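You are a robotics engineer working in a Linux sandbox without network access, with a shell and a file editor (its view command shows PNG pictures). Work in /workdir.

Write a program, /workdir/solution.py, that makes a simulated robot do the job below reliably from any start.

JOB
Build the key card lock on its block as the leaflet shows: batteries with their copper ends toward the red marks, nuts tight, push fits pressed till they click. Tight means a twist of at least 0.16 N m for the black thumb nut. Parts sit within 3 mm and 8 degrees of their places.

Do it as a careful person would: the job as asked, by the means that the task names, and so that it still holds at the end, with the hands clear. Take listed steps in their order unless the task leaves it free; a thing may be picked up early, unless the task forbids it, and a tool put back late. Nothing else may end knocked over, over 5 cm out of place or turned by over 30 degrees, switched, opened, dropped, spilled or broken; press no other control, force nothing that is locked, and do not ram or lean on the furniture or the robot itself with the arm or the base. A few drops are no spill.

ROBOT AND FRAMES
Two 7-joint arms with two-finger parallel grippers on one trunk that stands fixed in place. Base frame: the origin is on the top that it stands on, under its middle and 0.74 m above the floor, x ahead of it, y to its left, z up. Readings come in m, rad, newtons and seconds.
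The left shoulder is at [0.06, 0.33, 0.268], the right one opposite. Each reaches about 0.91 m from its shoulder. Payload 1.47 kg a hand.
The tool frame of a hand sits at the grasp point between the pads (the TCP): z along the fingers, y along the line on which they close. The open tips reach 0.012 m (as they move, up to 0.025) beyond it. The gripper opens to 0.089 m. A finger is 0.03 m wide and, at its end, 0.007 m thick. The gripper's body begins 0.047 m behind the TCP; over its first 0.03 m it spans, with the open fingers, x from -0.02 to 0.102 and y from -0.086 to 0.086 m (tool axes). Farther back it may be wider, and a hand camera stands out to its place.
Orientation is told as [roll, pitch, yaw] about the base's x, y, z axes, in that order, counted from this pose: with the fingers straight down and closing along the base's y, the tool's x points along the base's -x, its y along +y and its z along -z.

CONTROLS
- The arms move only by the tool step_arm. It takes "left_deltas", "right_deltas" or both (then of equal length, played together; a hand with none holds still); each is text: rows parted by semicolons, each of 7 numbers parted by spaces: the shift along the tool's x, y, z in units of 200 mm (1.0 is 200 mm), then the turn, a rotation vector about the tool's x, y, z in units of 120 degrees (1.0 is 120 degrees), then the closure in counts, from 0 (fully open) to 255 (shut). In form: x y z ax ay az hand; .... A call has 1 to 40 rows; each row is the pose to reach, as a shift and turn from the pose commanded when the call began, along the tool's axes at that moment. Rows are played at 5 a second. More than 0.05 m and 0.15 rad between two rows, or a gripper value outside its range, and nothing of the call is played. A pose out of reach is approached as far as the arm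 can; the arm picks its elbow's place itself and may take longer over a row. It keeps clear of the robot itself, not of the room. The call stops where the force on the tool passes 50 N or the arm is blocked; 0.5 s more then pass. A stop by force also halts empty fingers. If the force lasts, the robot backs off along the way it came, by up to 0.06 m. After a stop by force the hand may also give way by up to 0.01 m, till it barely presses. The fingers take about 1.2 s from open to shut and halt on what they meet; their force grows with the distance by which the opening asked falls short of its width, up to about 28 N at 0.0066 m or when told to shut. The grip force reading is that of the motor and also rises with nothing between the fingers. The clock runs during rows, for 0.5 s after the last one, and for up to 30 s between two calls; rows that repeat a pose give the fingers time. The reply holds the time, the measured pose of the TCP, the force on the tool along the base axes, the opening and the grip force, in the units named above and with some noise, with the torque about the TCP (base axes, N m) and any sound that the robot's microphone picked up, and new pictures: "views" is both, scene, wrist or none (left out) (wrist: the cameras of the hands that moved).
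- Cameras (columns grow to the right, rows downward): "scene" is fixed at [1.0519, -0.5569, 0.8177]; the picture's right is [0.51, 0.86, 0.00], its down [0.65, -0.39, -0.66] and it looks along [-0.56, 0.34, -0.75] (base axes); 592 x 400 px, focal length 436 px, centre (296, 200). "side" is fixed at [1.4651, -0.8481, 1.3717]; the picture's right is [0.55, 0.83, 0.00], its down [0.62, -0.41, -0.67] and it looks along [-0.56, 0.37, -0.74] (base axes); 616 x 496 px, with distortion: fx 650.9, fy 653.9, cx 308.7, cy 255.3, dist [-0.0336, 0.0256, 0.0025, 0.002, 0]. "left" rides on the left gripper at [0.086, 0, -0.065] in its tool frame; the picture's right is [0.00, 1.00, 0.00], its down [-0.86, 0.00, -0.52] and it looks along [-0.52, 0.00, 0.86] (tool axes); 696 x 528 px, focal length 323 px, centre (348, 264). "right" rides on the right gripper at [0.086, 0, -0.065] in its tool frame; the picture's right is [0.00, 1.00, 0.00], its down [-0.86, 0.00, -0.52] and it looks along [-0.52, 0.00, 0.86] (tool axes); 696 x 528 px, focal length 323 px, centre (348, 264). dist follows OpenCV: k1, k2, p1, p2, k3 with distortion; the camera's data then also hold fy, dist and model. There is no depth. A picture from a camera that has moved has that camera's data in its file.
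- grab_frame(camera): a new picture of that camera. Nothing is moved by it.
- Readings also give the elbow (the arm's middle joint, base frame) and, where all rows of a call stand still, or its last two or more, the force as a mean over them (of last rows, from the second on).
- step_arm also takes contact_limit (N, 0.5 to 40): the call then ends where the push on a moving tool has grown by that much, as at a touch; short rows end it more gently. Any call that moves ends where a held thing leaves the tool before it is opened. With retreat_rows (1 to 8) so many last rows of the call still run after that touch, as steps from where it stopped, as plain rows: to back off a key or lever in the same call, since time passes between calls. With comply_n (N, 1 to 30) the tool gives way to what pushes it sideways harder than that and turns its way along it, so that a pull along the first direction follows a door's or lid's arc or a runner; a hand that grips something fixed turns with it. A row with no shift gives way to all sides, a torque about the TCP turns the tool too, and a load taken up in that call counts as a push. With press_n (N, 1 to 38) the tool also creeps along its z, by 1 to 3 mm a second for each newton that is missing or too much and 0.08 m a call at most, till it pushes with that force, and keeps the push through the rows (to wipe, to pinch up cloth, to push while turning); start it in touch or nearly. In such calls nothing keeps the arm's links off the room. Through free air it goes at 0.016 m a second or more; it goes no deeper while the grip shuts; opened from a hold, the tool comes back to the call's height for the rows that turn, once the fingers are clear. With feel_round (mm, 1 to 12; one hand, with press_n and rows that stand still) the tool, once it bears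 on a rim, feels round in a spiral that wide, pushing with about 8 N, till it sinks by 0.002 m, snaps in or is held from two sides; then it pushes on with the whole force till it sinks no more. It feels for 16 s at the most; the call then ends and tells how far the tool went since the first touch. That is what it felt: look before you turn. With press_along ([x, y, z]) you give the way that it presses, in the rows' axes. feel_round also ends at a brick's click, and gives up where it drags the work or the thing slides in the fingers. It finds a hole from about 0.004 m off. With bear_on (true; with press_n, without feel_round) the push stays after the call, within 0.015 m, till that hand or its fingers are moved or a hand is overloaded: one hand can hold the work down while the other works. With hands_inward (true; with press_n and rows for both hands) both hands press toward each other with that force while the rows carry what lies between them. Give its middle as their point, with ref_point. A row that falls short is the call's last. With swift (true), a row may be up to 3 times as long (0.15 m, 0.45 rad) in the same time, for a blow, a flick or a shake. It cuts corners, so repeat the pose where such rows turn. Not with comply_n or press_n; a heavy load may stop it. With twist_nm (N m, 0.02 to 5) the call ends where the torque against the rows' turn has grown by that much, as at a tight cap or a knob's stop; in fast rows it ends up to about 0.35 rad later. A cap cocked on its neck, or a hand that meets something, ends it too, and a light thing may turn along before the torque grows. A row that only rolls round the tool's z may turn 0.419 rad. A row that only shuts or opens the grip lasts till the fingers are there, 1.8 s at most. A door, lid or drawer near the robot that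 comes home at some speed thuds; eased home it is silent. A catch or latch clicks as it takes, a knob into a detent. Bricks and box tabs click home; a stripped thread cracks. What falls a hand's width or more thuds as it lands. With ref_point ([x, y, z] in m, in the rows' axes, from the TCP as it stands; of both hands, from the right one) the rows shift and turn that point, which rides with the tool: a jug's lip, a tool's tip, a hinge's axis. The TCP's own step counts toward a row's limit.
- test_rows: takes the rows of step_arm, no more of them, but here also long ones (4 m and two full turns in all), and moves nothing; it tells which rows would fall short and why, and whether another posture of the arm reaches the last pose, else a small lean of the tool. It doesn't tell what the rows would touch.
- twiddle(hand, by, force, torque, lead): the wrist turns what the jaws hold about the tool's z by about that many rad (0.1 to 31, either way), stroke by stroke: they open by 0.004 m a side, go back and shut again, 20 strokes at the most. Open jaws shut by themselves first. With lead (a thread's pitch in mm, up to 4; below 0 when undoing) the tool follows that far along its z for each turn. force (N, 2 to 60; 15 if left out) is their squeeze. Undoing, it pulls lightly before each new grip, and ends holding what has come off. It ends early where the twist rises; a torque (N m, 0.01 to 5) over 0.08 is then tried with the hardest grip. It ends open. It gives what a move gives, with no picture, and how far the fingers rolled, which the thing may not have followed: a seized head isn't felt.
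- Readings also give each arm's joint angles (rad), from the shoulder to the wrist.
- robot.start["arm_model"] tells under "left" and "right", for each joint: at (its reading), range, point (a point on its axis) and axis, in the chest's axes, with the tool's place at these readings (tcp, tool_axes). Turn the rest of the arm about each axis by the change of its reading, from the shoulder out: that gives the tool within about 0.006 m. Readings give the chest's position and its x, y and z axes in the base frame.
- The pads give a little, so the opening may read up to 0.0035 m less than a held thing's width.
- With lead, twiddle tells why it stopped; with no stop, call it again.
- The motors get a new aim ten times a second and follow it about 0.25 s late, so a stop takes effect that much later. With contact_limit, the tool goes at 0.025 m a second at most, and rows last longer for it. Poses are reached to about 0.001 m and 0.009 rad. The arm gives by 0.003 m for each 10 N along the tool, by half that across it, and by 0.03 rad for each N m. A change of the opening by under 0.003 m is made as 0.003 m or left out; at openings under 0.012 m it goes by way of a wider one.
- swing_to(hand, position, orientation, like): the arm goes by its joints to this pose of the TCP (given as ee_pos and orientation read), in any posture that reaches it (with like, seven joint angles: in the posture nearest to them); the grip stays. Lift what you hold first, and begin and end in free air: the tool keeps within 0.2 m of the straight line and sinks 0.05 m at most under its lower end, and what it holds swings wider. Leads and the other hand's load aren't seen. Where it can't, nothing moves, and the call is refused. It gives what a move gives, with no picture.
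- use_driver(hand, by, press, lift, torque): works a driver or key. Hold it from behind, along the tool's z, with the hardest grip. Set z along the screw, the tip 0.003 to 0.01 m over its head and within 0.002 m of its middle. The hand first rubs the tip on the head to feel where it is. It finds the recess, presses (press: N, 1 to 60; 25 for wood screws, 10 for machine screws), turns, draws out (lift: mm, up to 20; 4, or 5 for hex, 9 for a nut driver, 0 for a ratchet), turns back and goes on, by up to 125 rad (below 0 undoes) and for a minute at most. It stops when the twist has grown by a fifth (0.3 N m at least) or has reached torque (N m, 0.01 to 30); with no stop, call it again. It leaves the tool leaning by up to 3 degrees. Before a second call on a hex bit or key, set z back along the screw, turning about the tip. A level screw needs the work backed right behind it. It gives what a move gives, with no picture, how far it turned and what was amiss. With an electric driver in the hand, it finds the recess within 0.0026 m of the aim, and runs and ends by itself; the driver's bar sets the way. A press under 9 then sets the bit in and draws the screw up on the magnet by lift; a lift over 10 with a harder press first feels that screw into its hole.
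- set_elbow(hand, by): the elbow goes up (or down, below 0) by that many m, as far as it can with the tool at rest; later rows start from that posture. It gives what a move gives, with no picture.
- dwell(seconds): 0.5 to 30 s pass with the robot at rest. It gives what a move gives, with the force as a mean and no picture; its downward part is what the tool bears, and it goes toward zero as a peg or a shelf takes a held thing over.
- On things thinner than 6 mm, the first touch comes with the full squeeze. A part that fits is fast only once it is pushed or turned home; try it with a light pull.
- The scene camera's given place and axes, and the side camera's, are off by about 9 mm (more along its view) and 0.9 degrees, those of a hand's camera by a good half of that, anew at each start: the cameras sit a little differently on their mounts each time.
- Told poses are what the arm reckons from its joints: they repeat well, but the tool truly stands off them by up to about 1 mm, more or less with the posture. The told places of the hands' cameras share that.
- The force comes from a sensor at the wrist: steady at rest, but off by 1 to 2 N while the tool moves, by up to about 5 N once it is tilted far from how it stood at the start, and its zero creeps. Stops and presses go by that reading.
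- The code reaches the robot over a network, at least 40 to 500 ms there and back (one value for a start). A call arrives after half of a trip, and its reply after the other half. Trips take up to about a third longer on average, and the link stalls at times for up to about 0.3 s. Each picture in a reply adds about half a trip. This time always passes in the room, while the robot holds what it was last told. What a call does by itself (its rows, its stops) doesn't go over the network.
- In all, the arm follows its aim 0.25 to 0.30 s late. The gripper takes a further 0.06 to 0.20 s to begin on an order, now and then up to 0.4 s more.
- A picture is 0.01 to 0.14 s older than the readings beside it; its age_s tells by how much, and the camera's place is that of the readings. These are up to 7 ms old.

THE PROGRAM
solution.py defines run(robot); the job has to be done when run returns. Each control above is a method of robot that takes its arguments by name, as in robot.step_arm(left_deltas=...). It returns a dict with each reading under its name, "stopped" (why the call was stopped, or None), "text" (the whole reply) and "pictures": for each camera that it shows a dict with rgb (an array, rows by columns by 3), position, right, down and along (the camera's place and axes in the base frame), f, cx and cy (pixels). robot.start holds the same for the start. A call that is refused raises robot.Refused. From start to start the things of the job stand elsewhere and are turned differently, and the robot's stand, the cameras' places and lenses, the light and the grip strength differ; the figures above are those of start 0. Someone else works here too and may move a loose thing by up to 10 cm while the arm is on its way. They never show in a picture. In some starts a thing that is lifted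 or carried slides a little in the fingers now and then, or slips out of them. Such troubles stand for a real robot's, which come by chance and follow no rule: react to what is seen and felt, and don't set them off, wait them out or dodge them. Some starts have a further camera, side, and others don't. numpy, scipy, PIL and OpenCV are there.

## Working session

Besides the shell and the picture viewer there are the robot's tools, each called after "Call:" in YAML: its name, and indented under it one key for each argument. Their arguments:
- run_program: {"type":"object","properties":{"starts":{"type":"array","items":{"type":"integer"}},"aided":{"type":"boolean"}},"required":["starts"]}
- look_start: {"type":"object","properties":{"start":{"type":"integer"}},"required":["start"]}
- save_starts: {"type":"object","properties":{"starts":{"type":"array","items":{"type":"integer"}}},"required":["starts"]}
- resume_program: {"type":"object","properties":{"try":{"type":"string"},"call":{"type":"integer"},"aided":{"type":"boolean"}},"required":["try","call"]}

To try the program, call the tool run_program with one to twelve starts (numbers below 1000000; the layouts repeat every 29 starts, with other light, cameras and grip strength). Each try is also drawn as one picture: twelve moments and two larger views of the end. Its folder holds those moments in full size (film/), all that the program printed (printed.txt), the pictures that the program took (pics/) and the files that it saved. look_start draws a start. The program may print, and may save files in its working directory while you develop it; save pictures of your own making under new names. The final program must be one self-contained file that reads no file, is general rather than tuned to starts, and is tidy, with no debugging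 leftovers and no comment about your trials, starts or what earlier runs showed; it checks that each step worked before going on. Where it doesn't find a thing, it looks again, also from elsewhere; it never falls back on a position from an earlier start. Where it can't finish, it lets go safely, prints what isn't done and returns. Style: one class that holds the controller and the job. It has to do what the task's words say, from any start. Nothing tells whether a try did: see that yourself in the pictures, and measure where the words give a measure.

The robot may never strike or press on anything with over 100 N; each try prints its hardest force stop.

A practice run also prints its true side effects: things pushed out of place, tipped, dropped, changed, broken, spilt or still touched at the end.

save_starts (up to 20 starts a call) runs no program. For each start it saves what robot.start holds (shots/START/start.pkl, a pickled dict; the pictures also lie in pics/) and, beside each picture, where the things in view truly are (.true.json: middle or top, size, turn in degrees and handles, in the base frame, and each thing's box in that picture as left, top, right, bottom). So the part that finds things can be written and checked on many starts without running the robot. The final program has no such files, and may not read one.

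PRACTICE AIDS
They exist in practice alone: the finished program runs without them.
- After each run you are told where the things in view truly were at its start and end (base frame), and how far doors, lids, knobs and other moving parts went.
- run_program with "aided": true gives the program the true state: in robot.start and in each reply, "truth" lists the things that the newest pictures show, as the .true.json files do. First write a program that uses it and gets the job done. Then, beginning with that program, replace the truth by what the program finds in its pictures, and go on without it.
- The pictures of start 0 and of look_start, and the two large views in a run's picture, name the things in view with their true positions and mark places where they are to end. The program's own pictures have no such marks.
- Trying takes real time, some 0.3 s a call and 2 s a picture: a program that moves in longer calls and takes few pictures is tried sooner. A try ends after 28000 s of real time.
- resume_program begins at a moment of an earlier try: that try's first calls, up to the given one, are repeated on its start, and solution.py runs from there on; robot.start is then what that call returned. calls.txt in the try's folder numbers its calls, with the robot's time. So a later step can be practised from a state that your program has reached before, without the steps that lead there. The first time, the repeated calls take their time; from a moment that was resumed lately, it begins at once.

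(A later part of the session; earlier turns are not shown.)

```bash
cd /workdir && cat dev/s5_job.py | head -520
```

```text
# ---------------------------------------------------------------- the job

HANDS = ('left', 'right')
PARKED = {'left': pose((0.2, 0.68, 0.38), pointing(-90 * DEG)), 'right': pose((0.2, -0.68, 0.38), pointing(90 * DEG))}
CRUISE = 0.068
SLACK = 0.018
MOST_LEAN = 61 * DEG
UPRIGHT = pose((0, 0, MAT_TOP))
ON_BLOCK = (0.005, 0.005, 0.0007, 0.002, 0.002, 0.03)


class LockBuilder:
    def __init__(self, robot):
        self.robot, self.reply, self.arms = robot, robot.start, {}
        for hand in HANDS:
            self.hand, self.arms[hand] = hand, make_arm(robot.start, hand)
            vars(self.arm).update(aim=self.tool(), readings=1, opening=FULL_OPENING, correction=None, barred=[])
        self.block, self.parts, self.rests, self.last_seen, self.cramped = None, [], [], {}, set()
        self.held, self.clicked, self.troubles = None, False, (RuntimeError, robot.Refused)

    def run(self):
        steps = [(name, seat) for name, kind in KINDS.items() for seat in kind.seats]
        try:
            self.clear_the_view()
            self.find_block()
            self.find_parts()
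            while steps:
                self.measure_seated(self.complete(*steps[0]))
                steps.pop(0)
        except self.troubles as trouble:
            print(f'Giving up, since {trouble}. Not done:', ', '.join(name for name, _ in steps))
        try:
            for part in self.parts:
                if part.name == 'lever' and part.seat is not None:
                    self.straighten(part)
            self.let_go()
            self.park()
        except self.troubles as trouble:
            print(f'The hand is not parked, since {trouble}.')

    def complete(self, name, seat):
        """Does one step of the leaflet; after a mishap it frees the hand, looks afresh and starts the step over."""
        for attempt in range(10):
            try:
                if attempt:
                    self.let_go()
                    self.measure_block(self.look_at(self.block[:3, 3]))
                    self.forget_moved(self.survey(attempt))
                for other in KINDS:
                    if self.missing(other) and (attempt or other == name):
                        self.find_again(other, attempt)
                return self.mount(name, seat)
            except self.troubles as trouble:
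                print(f'Looking again, since {trouble}.')
        raise RuntimeError(f'the {name} would not go on')

    # ------------------------------------------------------------ moving

    @property
    def arm(self):
        return self.arms[self.hand]

    def reading(self, name):
        return np.array(self.reply[f'{self.hand}_{name}'])

    def tool(self):
        turn = Rotation.from_euler('xyz', self.reading('orientation')).as_matrix() @ DOWN
        return pose(self.reading('ee_pos'), turn)

    def note(self, reply, aim=None):
        """Takes in a reply, and keeps track of the commanded pose, from which the rows of the next call count."""
        self.reply, arm = reply, self.arm
        self.clicked |= 'snap' in reply['text']
        if aim is None or gap(aim, self.tool())[0] > 1.5 * MM or gap(aim, self.tool())[1] > 0.012:
            arm.aim, arm.readings = self.tool(), int(aim is not None)
        else:
            arm.readings = min(arm.readings + 1, 4)
            arm.aim = between(aim, self.tool(), 1 / arm.readings)
        if self.held:
            self.held.frame = self.tool() @ self.held.in_hand
            if 'left the tool' in (reply['stopped'] or '') or self.reading('gripper_width') < 0.5 * self.held.grip.width:
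                part, self.held = self.held, None
                self.lose(part, 'slipped out')

    def play(self, poses, **options):
        """Runs the tool through the poses, one for each row, and tells whether nothing stopped it."""
        counts = round(255 * (1 - self.arm.opening / FULL_OPENING))
        for first in range(0, len(poses), 40):
            steps = [inv(self.arm.aim) @ frame for frame in poses[first:first + 40]]
            rows = [' '.join(f'{value:.6f}' for value in (*step[:3, 3] / 0.2, *rotvec(step) / (120 * DEG)))
                    for step in steps]
            text = '; '.join(f'{row} {counts}' for row in rows)
            reply = self.robot.step_arm(**{self.hand + '_deltas': text}, **options)
            self.note(reply, None if reply['stopped'] or 'press_n' in options else self.arm.aim @ steps[-1])
            if reply['stopped'] or 'out of reach' in reply['text']:
                return False
        return True

    def move(self, target, step=0.03, **options):
        return self.play(line(self.arm.aim, target, step) + [target], **options)

    def set_opening(self, opening):
        self.arm.opening = float(np.clip(opening, 0, FULL_OPENING))
        self.play([self.arm.aim] * 3)
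        return float(self.reading('gripper_width'))

    def press(self, force, stroke=()):
        """Pushes straight down with this force, and then either goes through a stroke or gives way to the sides."""
        down, options = (-self.arm.aim[2, :3]).round(4).tolist(), {} if stroke else {'comply_n': 1.5}
        return self.play([self.arm.aim] * 7 + list(stroke), press_n=force, press_along=down, **options)

    def ease(self):
        """Takes the push off after a press, without sliding over what was pressed."""
        if not self.swing(raised(self.tool(), 0.3 * MM), self.reading('joint angles')):
            self.press(1)

    def swing(self, target, joints=None):
        """Goes to a pose by the joints' shortest way, as a rule with the elbow up, and tells whether that worked."""
        angles = Rotation.from_matrix(target[:3, :3] @ DOWN).as_euler('xyz')
        like = posture(self.arm, target) if joints is None else joints
        try:
            self.note(self.robot.swing_to(hand=self.hand, position=target[:3, 3].tolist(), orientation=angles.tolist(),
                                          like=like.tolist()))
        except self.robot.Refused:
            return False
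        return not self.reply['stopped']

    def cross(self, stop):
        """Swings to a stop, in short stages if the robot finds no way there in one."""
        stages = np.linspace(self.reading('joint angles'), posture(self.arm, stop), 6)[1:]
        return self.swing(stop) or not self.reply['stopped'] and all(
            self.swing(forward(self.arm, joints)[0], joints) for joints in stages)

    def load(self):
        """What rides on the tool."""
        held = [(self.held.shape, self.held.in_hand)] if self.held else []
        return [(gripper_shape(round(self.arm.opening / MM)), np.eye(4))] + held

    def route(self, target, height):
        """Stops on the way to above the target at which nothing of the load is under this height.

        A swing arches upward, so a held part, which should not fall far if it slips, gets more stops."""
        points = outline(self.load())

        def lifted(frame):
            return within_reach(self.arm, raised(frame, max(0.0, height - apply(frame, points)[:, 2].min())))

        start, end = lifted(self.arm.aim), lifted(target)
        count = 1 + int(gap(start, end)[0] / 0.25) * bool(self.held)
        middle = np.linspace(self.posture_now(start), posture(self.arm, end), count + 1)[1:-1]
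        return [start] + [lifted(forward(self.arm, joints)[0]) for joints in middle] + [end]

    def posture_now(self, tool):
        """The joint angles that a short move from here to this pose would leave."""
        joints = posture(self.arm, tool)
        joints[6] += 2 * np.pi * np.round((self.reading('joint angles')[6] - joints[6]) / (2 * np.pi))
        return joints

    def room_on(self, stops):
        """The least room that the arm and its load have as they swing from stop to stop."""
        scene, load = self.obstacles(self.held), self.load()
        postures = [self.posture_now(stops[0])] + [posture(self.arm, stop) for stop in stops[1:]]
        way = [joints for a, b in zip(postures, postures[1:]) for joints in np.linspace(a, b, int(np.abs(b - a).max() / 0.07) + 2)]
        return min(min(clearance(scene, riding(load, forward(self.arm, joints)[0])),
                       self.elbow_room(self.arm, joints) + 0.02) for joints in way)

    def travel(self, target):
        """Goes up, swings across just high enough to clear everything, and comes down to the target."""
        lowest = min(outline(riding(self.load(), frame))[:, 2].min() for frame in (self.arm.aim, target))
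        best = -np.inf, None
        for height in np.unique(np.maximum(lowest, CRUISE + np.r_[0:0.07:0.014, 0.08:0.25:0.04])):
            stops = self.route(target, height)
            room = self.room_on(stops)
            best = (room, stops) if room > best[0] + MM else best
            if room > 0.009:
                break
        first, *stops = best[1]
        arrived = self.move(first) and all(map(self.cross, stops)) and self.move(target)
        if not arrived or gap(self.tool(), target)[0] > 0.005 or gap(self.tool(), target)[1] > 0.03:
            self.arm.barred.append(target)
            raise RuntimeError('the arm did not arrive')

    def use(self, hand):
        """Changes over to this hand, with the other one out of the way."""
        if hand != self.hand:
            self.park()
            self.hand = hand
        if self.block is not None and self.arm.correction is None:
            self.calibrate_camera()

    def park(self):
        self.travel(PARKED[self.hand])

    def clear_the_view(self):
        for self.hand in HANDS:
            self.move(raised(self.arm.aim, max(0.0, PARKED[self.hand][2, 3] - self.arm.aim[2, 3])))
            self.swing(PARKED[self.hand])

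    # ------------------------------------------------------------ planning

    def things(self, *but):
        """What lies on the table, as far as it is known, without these parts."""
        parts = [(part.shape, part.frame) for part in self.parts if not any(part is other for other in but)]
        return [] if self.block is None else [(BLOCK, self.block)] + parts + self.rests

    def leaflet(self):
        return [] if self.block is None else [(LEAFLET, self.block)]

    def obstacles(self, *but):
        columns = [(COLUMN, pose(arm.points[0] * (1, 1, 0))) for arm in self.arms.values()]
        return self.things(*but) + columns + self.leaflet()

    def elbow_room(self, arm, joints):
        """How far an arm's links stay from the leaflet, the table and the room round the other arm's shoulder."""
        links = link_points(arm, joints)
        across = np.linalg.norm((links - arm.points[0] * (1, -1, 1))[:, :2], axis=1).min()
        return min(distances(self.leaflet(), links).min() - 0.05, links[:, 2].min() - 0.1, across - 0.25)

    def effort(self, hand, tool, opening, scene, rise=0.06):
        """How awkward it is for a hand to come down to this pose; infinite if it can't."""
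        arm = self.arms[hand]
        joints = posture(arm, tool)
        cost = strain(arm, joints)
        if cost < np.inf:
            cost = max(cost, strain(arm, posture(arm, raised(tool, rise))))
        if cost == np.inf or self.elbow_room(arm, joints) < 0:
            return np.inf
        cost += 3 * sum(gap(tool, barred)[0] < 0.1 and gap(tool, barred)[1] < 0.2 for barred in arm.barred)
        room = gripper_room(scene, tool, opening)
        return np.inf if room < 0.2 * MM else cost + max(0.0, 1 - room / 0.003)

    def change_cost(self, hand):
        return (hand != self.hand) * (1.0 + (self.arms[hand].correction is None))

    def plan(self, part, places, floor, sprung=0.0, most_lean=MOST_LEAN):
        """The easiest way to take a part to one of these places, where the fingertips stay above floor, or None."""
        options, start = [], part.frame
        for grip in part.kind.grips:
            for axes in grasp_axes(grip):
                for place in places if slant(start[:3, :3] @ axes[:, 2]) < MOST_LEAN else []:
                    turns = [frame[:3, :3] @ axes for frame in (start, place)]
                    leans = np.array([slant(turn[:, 2]) for turn in turns])
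                    if leans[1] < most_lean:
                        sight = sum(max(0.0, slant(turn @ (-0.6, 0, 0.8)) - 0.8) for turn in turns)
                        cost = grip.cost + leans @ (0.4 + leans) + 2 * sight + 0.3 * gap(start, place)[1]
                        options.append((cost, grip, axes, place))
        best, scene = SimpleNamespace(cost=np.inf), self.obstacles(part)
        for tried, (cost, grip, axes, place) in enumerate(sorted(options, key=lambda option: option[0])):
            if cost >= best.cost or (tried > 500 and best.cost < np.inf):
                break
            hands = None
            for lowest in MAT_TOP + np.array([2.5, 3.3, 4.2, 7, 11, 17, 25]) * MM:
                grasp, quality = best_hold(part.shape, grip, axes, [(start, lowest), (place, floor)])
                if quality < 0.25:
                    break
                tools = start @ grasp, raised(place, sprung) @ grasp
                able = [hand for hand, arm in self.arms.items() if best.cost - cost - self.change_cost(hand)
                        > sum(strain(arm, posture(arm, tool)) for tool in tools)]
                if not able or all(gripper_room(scene, tool, grip.width + spare) > 0.7 * MM
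                                   for tool, spare in zip(tools, (0, part.kind.slack))):
                    hands = able
                    break
            if not hands:
                continue
            slack = SLACK if gripper_room(scene, tools[0], grip.width + SLACK) > 0.7 * MM else SLACK / 3
            for hand in hands:
                total = cost + 3 * (1 - quality) + self.change_cost(hand) + (slack < SLACK)
                for tool, spare in zip(tools, (slack, part.kind.slack)):
                    total += self.effort(hand, tool, grip.width + spare, scene) if total < best.cost else 0
                if total < best.cost:
                    best = SimpleNamespace(cost=total, hand=hand, grip=grip, grasp=grasp, place=place, slack=slack)
        return best if best.cost < np.inf else None

    def plan_halt(self, part):
        """A way to set a part down at a free and handy spot of the mat, as upright as can be, or None."""
        size = part.shape.radius
        spots = apply(self.block, grid(*((low + size / 2 + 0.02, high - size / 2 - 0.02) for low, high in MAT), 0.015))
        reach = np.min([np.linalg.norm((spots - arm.points[0])[:, :2], axis=1) for arm in self.arms.values()], axis=0)
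        spot = spots[np.argmax(distances(self.obstacles(part), spots, size + 0.05) - 0.3 * np.abs(reach - 0.45))]
        for rest in halts(part.name, part.frame, np.sign(apply(inv(self.block), self.arm.points[0])[0] - 0.1)):
            plan = self.plan(part, [flat(*spot[:2], 0, yaw * DEG) @ rest for yaw in range(0, 360, 45)], MAT_TOP + 0.002)
            if plan:
                return plan
        return None

    # ------------------------------------------------------------ seeing

    def look(self):
        picture = self.robot.grab_frame(camera=self.hand)['pictures'][self.hand]
        hides = [(gripper_shape(round(float(self.reading('gripper_width')) / MM)), self.tool())]
        return make_view(picture, np.eye(4) if self.arm.correction is None else self.arm.correction, hides)

    def look_at(self, point, distance=0.3, floor=0.12, tilt=(0, 0, 0)):
        """A view of this point from above, or tilted so, by the hand that gets there most easily, if one does."""
        options = []
        for yaw in np.arange(0, 360, 30) * DEG:
            for lean in np.array([-15, 0, 20, 35]) * DEG:
                turn = pointing(yaw, lean)
                ray = turn @ CAMERA[:3, :3] @ (0, -0.196, 0.981)
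                tool = pose(point - distance * ray - turn @ CAMERA[:3, 3], turn)
                tool = raised(tool, max(0.0, floor - tool[2, 3]))
                for hand in HANDS:
                    cost = self.effort(hand, tool, FULL_OPENING, self.obstacles(), 0) + self.change_cost(hand)
                    cost += 3 * slant(ray @ rot(tilt)) ** 2 + 0.1 * gap(self.arms[hand].aim, tool)[1]
                    options.append((cost, hand, tool))
        cost, hand, tool = min(options, key=lambda option: option[0])
        if cost == np.inf:
            return []
        self.use(hand)
        self.arm.opening = FULL_OPENING
        self.travel(tool)
        return [self.look()]

    def block_guesses(self):
        """Places to look for the block: where the fixed cameras seem to show it, and then all over the table."""
        for camera in ('scene', 'side'):
            if camera in self.robot.start['pictures']:
                view = make_view(self.robot.grab_frame(camera=camera)['pictures'][camera])
                read_colours([view], [], None)
                for match in search([view], BLOCK, UPRIGHT, (np.eye(4), (0.1, 0.95), (-0.8, 0.8)), [], 4)[:1]:
                    yield match.frame[:3, 3]
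        yield from grid((0.4, 0.65), (-0.45, 0.45), 0.25)

    def find_block(self):
        for point in self.block_guesses():
            self.use(min(HANDS, key=lambda hand: np.linalg.norm(point - self.arms[hand].points[0])))
            views = self.look_at(point, 0.39, 0.33)
            read_colours(views, [], None)
            for match in search(views, BLOCK, UPRIGHT, around(point, 0.2), [], 4):
                if match.share > 0.45 and match.score > 0.85:
                    try:
                        self.block = match.frame
                        return self.calibrate_camera()
                    except RuntimeError:
                        self.park()
                        self.block = None
        raise RuntimeError('the block is nowhere to be seen')

    def calibrate_camera(self):
        """Looks at the block from four sides and from both ends to learn how the camera really sits on the hand."""
        self.arm.opening, views = FULL_OPENING, []
        others, out = self.things()[1:], self.block[:3, 3] - self.arm.points[0]
        height = max(0.115, outline(self.things())[:, 2].max() + 0.022)
        for end, yaw in zip((1, -1, 1, -1), np.arctan2(out[1], out[0]) + np.array([45, 135, 225, 315]) * DEG):
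            tools = [pose(apply(self.block, (end * x, 0, height - MAT_TOP)), pointing(yaw))
                     for x in np.arange(0.12, -0.17, -0.04)]
            tools = [tool for tool in tools if self.effort(self.hand, tool, FULL_OPENING, self.obstacles(), 0) < 1]
            if tools:
                self.travel(tools[0])
                views.append(self.look())
        block = self.block
        for span, windows in ((0.015, (6, 4, 2.5, 1.5, 1)), (0.002, (2.5, 1.5, 1))):
            fits = [fit([view], BLOCK, seek(view, BLOCK, block, others, span, 3 * span), others, FREE, windows=windows)
                    for view in views]
            matched = [found.matched[0] for found in fits if found.share > 0.35]
            if len(matched) < 3:
                raise RuntimeError(f'the {self.hand} camera could not be calibrated')
            correction, block = calibrate(matched, block)
            for view in views:
                view.camera = view.told @ correction
        if np.mean([found.share for found in fits]) < 0.45:
            raise RuntimeError(f'the {self.hand} camera does not show the block as it should')
        self.arm.correction = correction
        self.set_block(block)

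    def survey(self, attempt=0):
        """Views of the whole mat, from other places at each attempt."""
        across = (-0.1, -0.04, -0.16)[attempt % 3]
        points = [apply(self.block, (x, across, 0)) for x in np.linspace(-0.3, 0.3, 5 + attempt % 2)]
        if np.linalg.norm(points[0] - self.arm.aim[:3, 3]) > np.linalg.norm(points[-1] - self.arm.aim[:3, 3]):
            points.reverse()
        return [view for point in points for view in self.look_at(point)]

    def loose(self, name):
        return [part for part in self.parts if part.seat is None and part.name == name]

    def missing(self, name):
        return len(KINDS[name].seats) - sum(part.name == name for part in self.parts)

    def rests_missing(self, name):
        return name in RESTS and sum(rest is RESTS[name] for rest, _ in self.rests) < len(KINDS[name].seats)

    def add_part(self, name, frame):
        self.parts.append(SimpleNamespace(name=name, shape=SHAPES[name], kind=KINDS[name], frame=frame, seat=None))
        if self.rests_missing(name) and tilt_of(frame) < 0.05:
            self.rests.append((RESTS[name], frame))

    def forget(self, part):
        self.parts = [other for other in self.parts if other is not part]
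        self.last_seen[part.name] = part.frame

    def lose(self, part, how):
        """Breaks off the work on a part whose place is no longer known."""
        self.forget(part)
        raise RuntimeError(f'the {part.name} {how}')

    def forget_moved(self, views):
        for part in [part for part in self.parts if part.seat is None and views]:
            others = self.things(part)
            read_colours(views, without_rests(others, part.name), self.block)
            near = best_views(views, outline([(part.shape, part.frame)]))
            if judge(near, part.shape, part.frame, others, 0.002, 0).score < 0.75:
                self.forget(part)

    def find_parts(self):
        """Searches the mat for the parts as they lie ready."""
        views = self.survey()
        for name in EASIEST_SEEN_FIRST:
            shape = SHAPES[name]
            read_colours(views, self.things(), self.block)
            for match in search(views, ON_RESTS.get(name, shape), UPRIGHT, (self.block, *MAT), self.things(),
                                2 + 3 * self.missing(name), KINDS[name].yaws):
                taken = any(apart(shape, match.frame, part.frame) < shape.radius for part in self.loose(name))
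                if self.missing(name) and match.score > 0.55 and not taken:
                    self.add_part(name, match.frame)

    def possible(self, name, found):
        """Those of the matches of a lost part that don't lie inside something else, the best first."""
        shape, scene = SHAPES[name], without_rests(self.obstacles(), name)
        found = [match for match in found if clearance(scene, [(shape, match.frame)]) > -0.004 and all(
            apart(shape, match.frame, part.frame) > 0.01 for part in self.parts if part.name == name)]
        return sorted(found, key=merit, reverse=True)

    def matches(self, name, views, area, raised_areas):
        """Where the views may show a lost part: on the mat, level on one of the raised areas, or askew."""
        others, poses = self.things(), LIES[name] + [UPRIGHT] * bool(tilt_of(LIES[name][0]) > 0.05)
        if not views:
            return []
        read_colours(views, without_rests(others, name), self.block)
        found = [match for frame in poses
                 for match in search(views, SHAPES[name], frame, area, others, 3, yaws_alike(name, frame))]
        read_colours(views, [], self.block)
        for top, level in raised_areas:
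            found += search(views, SHAPES[name], raised(poses[0], level), top, others, 2, yaws_alike(name, poses[0]))
        for view in views:
            read_strangeness(view, others, self.block)
        for frame in [match.frame for match in self.possible(name, found)[:3]] + rough_poses(views, name, area, 8):
            found += refined(views, name, frame, others)
        for match in found:
            match.score -= 0.01 * tilt_of(match.frame) * (name != 'battery')
        return self.possible(name, found)

    def part_guesses(self, name, attempt):
        """Poses near which to look for a lost part: where it was last, and then where a survey seems to show it."""
        if name in self.last_seen:
            yield self.last_seen[name]
        tops = [((frame, *zip(shape.low[:2], shape.high[:2])), level) for shape, frame in self.things()
                if shape is BLOCK or shape is SHAPES['cover']
                for level in ((0.042, 0.052) if shape is BLOCK else [frame[2, 3] + shape.high[2] - MAT_TOP])]
        area, tried = (self.block, *(MAT + 0.01 * max(0, attempt - 2) * np.array(BOTH))), []
        for match in self.matches(name, self.survey(attempt), area, tops):
            if len(tried) < 4 and all(apart(SHAPES[name], match.frame, frame) > 0.05 for frame in tried):
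                tried.append(match.frame)
                yield match.frame

    def inspect(self, name, guess):
        """Looks round a pose from three sides, and gives the best matches of a lost part there."""
        point = apply(guess, SHAPES[name].centre) * (1, 1, 0) + (0, 0, MAT_TOP)
        levels = np.array([0.034, 0.041, 0.048, 0.056, 0.064, 0.074])
        levels = levels[distances(self.things(), point + np.outer(levels, (0, 0, 1))) < 0.02]
        views = [view for angle in (0, 2.1, 4.2) for view in self.look_at(
            point + (0, 0, 0.05 * bool(len(levels))), 0.21, 0.135, 0.5 * np.array([np.cos(angle), np.sin(angle), 0]))]
        return self.matches(name, views, around(point, 0.11), [(around(point, 0.035), level) for level in levels])[:3]

    def find_again(self, name, attempt):
        """Looks for a lost part; the longer that takes, the poorer a match will do."""
        found = []
        for count, guess in enumerate(self.part_guesses(name, attempt)):
            found = self.possible(name, found + self.inspect(name, guess))
            if found and merit(found[0]) > 1.05 - 0.05 * count - 0.02 * attempt:
                return self.add_part(name, found[0].frame)

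    def set_block(self, frame):
        """Takes on a new measure of the block. If it has slid, so has the board with all that lies on it."""
        before, after = (flat(*block[:2, 3], 0, yaw_of(block)) for block in (self.block, frame))
        slide = after @ inv(before) if gap(before, after) @ np.array([1, 0.3]) > 0.004 else np.eye(4)
        for part in self.parts:
            if part is not self.held:
                part.frame = (slide if part.seat is None else frame @ inv(self.block)) @ part.frame
        self.block, self.rests = frame, [(rest, slide @ place) for rest, place in self.rests]

    def measure_block(self, views):
        """Measures the block afresh. It is taken to have slid only if it shows much better elsewhere."""
        level, others = flat(*self.block[:2, 3], MAT_TOP, yaw_of(self.block)), self.things()[1:]
        best = fit(views, BLOCK, level, others, ON_BLOCK)
        for span, enough in ((0.012, 0.65), (0.1, 0.4)):
            if views and best.share < enough:
                start = seek(views[0], BLOCK, level, others, span, 2 * span)
                found = fit(views, BLOCK, start, others, ON_BLOCK, windows=(6, 4, 2.5, 1.5, 1))
                best = found if found.share > max(0.6, best.share + 0.15) else best
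        if best.share > 0.5:
            self.set_block(best.frame)

    def confirm(self, part, least_score):
        """Takes a close look at a loose part, which may have been moved, and gives its pose."""
        view, others, frame = self.look(), self.things(part), part.frame
        on_mat = ground_gap(part.shape, frame) < 0.02
        read_colours([view], without_rests(others, part.name) if on_mat else [], self.block)
        best = judge([view], part.shape, frame, others, 0.004, 6 * DEG)
        area = around(apply(frame, part.shape.centre), np.clip(1.5 * part.shape.radius, 0.02, 0.11))
        for match in search([view], part.shape, frame, area, others, 3, yaws_alike(part.name, frame))[:int(on_mat)]:
            best = match if match.score > best.score + 0.1 and match.share > best.share + 0.03 else best
        if best.score < least_score or apart(part.shape, best.frame, frame) > 0.008:
            self.lose(part, 'is not where it was')
        return best.frame

    def measure_held(self, view):
        """Measures how far the held part has slid along the fingers and tipped between them."""
        part, tool, others = self.held, self.tool(), self.things(self.held)
        edges = visible_edges(view, part.shape, part.frame, others, most=250)
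        if len(edges.points) > 12:
            slides = np.arange(-3, 8, 0.5)[:, None] * MM * tool[:3, 2]
            start = pose(slides[edge_scores(edges, part.frame, slides, 1)[0].argmax()]) @ part.frame
            sigmas = (0.3 * MM, 0, 2 * MM, 0, 0.01, 0.01 * (part.name == 'cover'))
            found = fit([view], part.shape, start, others, sigmas, tool @ pose(apply(part.in_hand, part.grip.centre)),
                        (2.5, 1.5, 1))
            slide = (apply(found.frame, part.grip.centre) - apply(part.frame, part.grip.centre)) @ tool[:3, 2]
            if found.share > 0.4:
                part.frame = pose(-slide * tool[:3, 2] * (abs(slide) < 1.1 * MM)) @ found.frame
                part.in_hand = inv(tool) @ part.frame
```

```bash
cd /workdir && sed -n 520,770p dev/s5_job.py
```

```text
                part.in_hand = inv(tool) @ part.frame

    def measure_seated(self, part):
        self.arm.opening = 0.06
        self.play([raised(self.arm.aim, 0.015)] * 4)
        view = self.look()
        self.measure_block([view])
        found = fit([view], part.shape, part.frame, self.things(part), (0.002, 0.002, 0, 0, 0, 0.05))
        if found.share > 0.5:
            part.frame = found.frame

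    # ------------------------------------------------------------ handling

    def approach(self, part, plan):
        """The way of the open fingers down to a part, from a height at which they clear whatever lies on the mat."""
        tool = part.frame @ plan.grasp
        near = pose(0.028 * way_up(tool)) @ tool
        return raised(near, max(0.002, CRUISE - 0.014 - outline(riding(self.load(), near))[:, 2].min())), near, tool

    def reach_round(self, part, plan):
        """Lowers the open fingers round a part, and tells whether they got there without touching anything."""
        above, near, tool = self.approach(part, plan)
        return self.move(above) and self.play(line(above, near) + line(near, tool) + [tool], contact_limit=6)

    def hover(self, part, plan):
        self.use(plan.hand)
        self.arm.opening = plan.grip.width + plan.slack
        self.travel(self.approach(part, plan)[0])

    def take(self, part, plan):
        if not self.reach_round(part, plan):
            self.cramped.add(part.name)
            self.lose(part, 'has something in the way of the fingers')
        if apart(part.shape, self.confirm(part, 0.36), part.frame) > 0.003:
            self.lose(part, 'has been moved')
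        if abs(self.set_opening(plan.grip.width - 0.012) - plan.grip.width) > 2.5 * MM:
            self.lose(part, 'was missed by the fingers')
        part.grip, part.in_hand = plan.grip, squeezed(plan.grip, inv(self.tool()) @ part.frame)
        part.home, self.held = self.tool() @ part.in_hand, part
        self.move(raised(self.arm.aim, 0.022), 0.008)

    def release(self, slack=SLACK / 2):
        self.held = None
        self.set_opening(float(self.reading('gripper_width')) + slack)
        self.move(pose(0.025 * way_up(self.arm.aim)) @ self.arm.aim, 0.01)

    def let_go(self):
        """Frees the hand; what it still holds is set down gently at its home, which is where it was taken."""
        part = self.held
        if part:
            tool = part.home @ inv(part.in_hand)
            self.travel(raised(tool, 0.03))
            self.move(raised(tool, -0.002), 0.004, contact_limit=3)
            part.frame = part.home
        self.release(SLACK / 3)

    def touch(self, tool, beyond=0.002):
        """Comes down to this pose with the closed fingertips till they touch, and tells how high above it that is."""
        self.arm.opening, above = 0.0, raised(tool, 0.018)
        if gap(self.arm.aim, above) @ np.array([5, 1]) < 0.45:
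            self.play(line(self.arm.aim, above, 0.008) + [above] * 4)
        else:
            self.travel(above)
        self.move(raised(tool, -beyond), 0.003, contact_limit=3)
        return self.tool()[2, 3] - tool[2, 3]

    def drag(self, part):
        """Slides a hemmed-in part toward free room, with the slanted fingertips on its rear edge, if that can be done."""
        scene, middle, options = self.obstacles(part), apply(part.frame, part.shape.centre), []
        top = outline([(part.shape, part.frame)])[:, 2].max()

        def room(shift):
            on_mat = np.min((MAT - apply(inv(self.block), middle + shift)[:2, None]) * BOTH)
            return min(clearance(scene, [(part.shape, pose(shift) @ part.frame)]), on_mat)

        for yaw, length in product(yaw_of(part.frame) + np.arange(0, 360, 30) * DEG, (0.012, 0.024)):
            way = np.array([np.cos(yaw), np.sin(yaw), 0])
            rooms = [room(way * length * share) for share in (0, 0.3, 0.6, 1)]
            ray = way @ part.frame[:3, :3]
            behind = 1.003 - min(1, cast(part.shape, part.shape.centre - ray, ray[None])[0][0])
            point = (middle - way * behind) * (1, 1, 0) + (0, 0, top)
            for side in BOTH if min(rooms) >= min(0, rooms[0]) and rooms[-1] > rooms[0] + 0.003 else []:
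                tool = tips_on(point - 0.003 * way - (0, 0, MM), yaw + np.pi * (side > 0), side * 20 * DEG)
                cost = max(self.effort(self.hand, at, 0, scene) for at in (tool, pose(way * length) @ tool))
                options.append((cost - 300 * rooms[-1], tool, pose(way * length)))
        cost, tool, shift = min(options, key=lambda option: option[0], default=(np.inf, None, None))
        if cost < np.inf:
            self.touch(tool, 0.008)
            self.press(6, line(self.arm.aim, shift @ self.arm.aim, 0.002))
            self.move(raised(self.arm.aim, 0.02), 0.005)
            part.frame = shift @ part.frame
            self.lose(part, 'had to be slid clear')

    def choose(self, name, seat):
        """The nearest loose part of a kind that can be taken straight to this seat, and the plan for that.

        If there is none, the nearest one, without a plan."""
        kind, centre = KINDS[name], SHAPES[name].centre
        parts = sorted(self.loose(name), key=lambda part: gap(part.frame, self.block @ seat)[0])
        if not parts:
            raise RuntimeError(f'the {name} is not to be seen')
        places = [self.block @ seat @ pose(centre, turn) @ pose(-centre) for turn in kind.alike]
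        for part in parts:
            plan = self.plan(part, places, MAT_TOP + seat[2, 3] + kind.floor, kind.sprung, kind.lean)
            if plan:
                return part, plan
        return parts[0], None

    def fetch(self, name, seat):
        """Picks up a part of a kind with a grip that suits this seat.

        If no grip suits both places, the part is first set down elsewhere or slid clear of its neighbours."""
        for _ in range(3):
            part, direct = self.choose(name, seat)
            plan = direct or self.plan_halt(part)
            if plan is None or name in self.cramped:
                self.cramped.discard(name)
                self.drag(part)
            if plan is None:
                self.lose(part, 'cannot be gripped where it seems to lie')
            self.hover(part, plan)
            planned, part.frame = part.frame, self.confirm(part, 0.6)
            if name == 'nut' or gap(part.frame, planned)[1] < 0.2:
                self.take(part, plan)
                if not direct:
                    part.home = plan.place
                    self.let_go()
                    self.lose(part, 'had to be set down for a better grip')
                part.goal = inv(self.block) @ plan.place
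                return part
        raise RuntimeError(f'the {name} does not lie still')

    def seat_now(self, part):
        """Where a part belongs: the spindle goes where the follower lies, and the lever where the spindle stands."""
        seat = self.block @ part.goal
        for under in self.parts:
            if (under.name, part.name) in (('follower', 'spindle'), ('spindle', 'lever')) and under.seat is not None:
                return under.frame @ inv(self.block @ under.seat) @ seat
        return seat

    def height(self, part):
        return (apply(part.frame, part.shape.centre) - apply(self.seat_now(part), part.shape.centre))[2]

    def over(self, part, height, aside=(0, 0), turn=0.0):
        """The tool's pose that puts the held part this high over its seat."""
        seat = self.seat_now(part)
        offset = pose(seat[:3, 3] + self.block[:3, :3] @ (*aside, height), (0, 0, turn)) @ pose(-seat[:3, 3])
        return offset @ seat @ inv(part.in_hand)

    def line_up(self, part):
        """Holds a part just over its seat and measures both. The cover would hide the block, so it stays aside."""
        self.travel(self.over(part, part.kind.entry + 0.012, (0, -0.11 if part.name == 'cover' else 0)))
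        view = self.look()
        self.measure_held(view)
        self.measure_block([view])
        self.move(self.over(part, part.kind.entry + 0.012))
        self.move(self.over(part, part.kind.entry + 0.004))

    def insert(self, part):
        """Lowers a part till it touches. While it catches on its seat, it is tried along a spiral round the spot where
        it got deepest. A push fit that is held over its button is pressed home in the same grip."""
        kind, self.clicked = part.kind, False
        pushed = kind.button is not None and not kind.sprung and np.hypot(*(kind.button - part.grip.centre)[:2]) < 0.015
        middle, count, presses, lowest = np.zeros(2), 0, 0, np.inf
        for attempt in range(60):
            radius = 0.4 * MM * np.sqrt(count)
            aside = middle + radius * np.array([np.cos(count * GOLDEN_ANGLE), np.sin(count * GOLDEN_ANGLE)])
            turn = (count % 3 - 1) * 0.4 * radius / part.shape.radius
            if attempt:
                self.play([raised(self.arm.aim, 0.002), *[self.over(part, self.height(part) + 0.002, aside, turn)] * 2])
            if attempt % 6 == 5:
                self.measure_held(self.look())
            self.move(self.over(part, -0.003, aside, turn), 0.004 if self.height(part) > 0.03 else 0.002, contact_limit=3)
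            height = self.height(part)
            if height < kind.entered + min(0.1 * count, 1.5) * MM:
                if not pushed or self.push_home() or self.height(part) < 0.002:
                    return
                presses += 1
            if height < lowest - 0.8 * MM:
                middle, count = aside, 0
            count, lowest = count + 1, min(lowest, height)
            if count > 40 or presses > 3:
                break
        raise RuntimeError(f'the {part.name} keeps catching on its seat')

    def push_home(self):
        """Presses harder and harder till it clicks, eases off again, and tells whether it clicked."""
        for force in (12, 21, 30, 38):
            if not self.clicked:
                self.press(force)
        self.ease()
        return self.clicked

    def poke(self, part):
        """Presses a push fit with the closed fingertips, unless they feel that it lies too high."""
        button, scene, options = apply(self.seat_now(part), part.kind.button), self.obstacles(part), []
        for yaw, lean in product(range(0, 360, 180 if part.name == 'battery' else 90), (0, 10, 20, 30)):
            tool = tips_on(button, yaw_of(self.block) + yaw * DEG, lean * DEG)
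            options.append((self.effort(self.hand, raised(tool, 0.001), 0, scene) + 3 * lean * DEG, tool))
        cost, tool = min(options, key=lambda option: option[0])
        if cost < np.inf:
            if self.touch(tool) < 0.0075:
                self.push_home()
            self.move(raised(self.arm.aim, 0.025))

    def screw_down(self, part):
        """Runs a nut down its thread, centring the fingers on it now and then, and tells whether it came tight."""
        self.press(4)
        start, rolled, stalls, blanks = self.tool()[:3, 3], 0.0, 0, 0
        for _ in range(12):
            self.note(self.robot.twiddle(hand=self.hand, by=11, force=20, torque=0.25, lead=PITCH / MM))
            rolled += float(self.reply['text'].partition('fingers rolled:')[2].partition('\n')[0] or 0)
            stalled, blank = (words in (self.reply['stopped'] or '') for words in ('torque asked for', 'on nothing'))
            stalls, blanks = stalls + stalled, blanks + blank
            if blanks > 1 or (stalled and (rolled > 0.8 * THREAD or stalls > 2)):
                return stalled
            self.set_opening(part.grip.width + 0.01)
            sunk = PITCH * min(rolled, THREAD) / (2 * np.pi)
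            self.move(pose(start - (0, 0, sunk), pointing(yaw_of(self.tool()) + np.pi)), 0.003)
        return False

    def straighten(self, lever):
        """Sets the lever, which hangs on its loose spindle, square and upright, with the play behind it taken up."""
        lever.frame = self.block @ lever.seat @ DROOP
        plan = self.plan(lever, [lever.frame], 0)
        if plan:
            self.hover(lever, plan)
            self.measure_block([self.look()])
            if self.reach_round(lever, plan):
                self.set_opening(plan.grip.width - 0.006)
                upright = self.block @ lever.seat @ pose((0, 1.5 * MM, 0)) @ plan.grasp
                self.play(line(self.arm.aim, upright, 0.001, 0.01) + [upright] * 2)
            self.release()

    def mount(self, name, seat):
        part = self.fetch(name, seat)
        self.line_up(part)
        self.insert(part)
        self.held = None
        fast = self.screw_down(part) if name == 'nut' else part.kind.button is None
        self.release(part.kind.slack)
        part.frame = self.seat_now(part)
        if part.kind.button is not None and not self.clicked:
            self.poke(part)
        if not (fast or self.clicked):
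            self.lose(part, 'did not come fast')
        part.seat = part.goal
        return part
```

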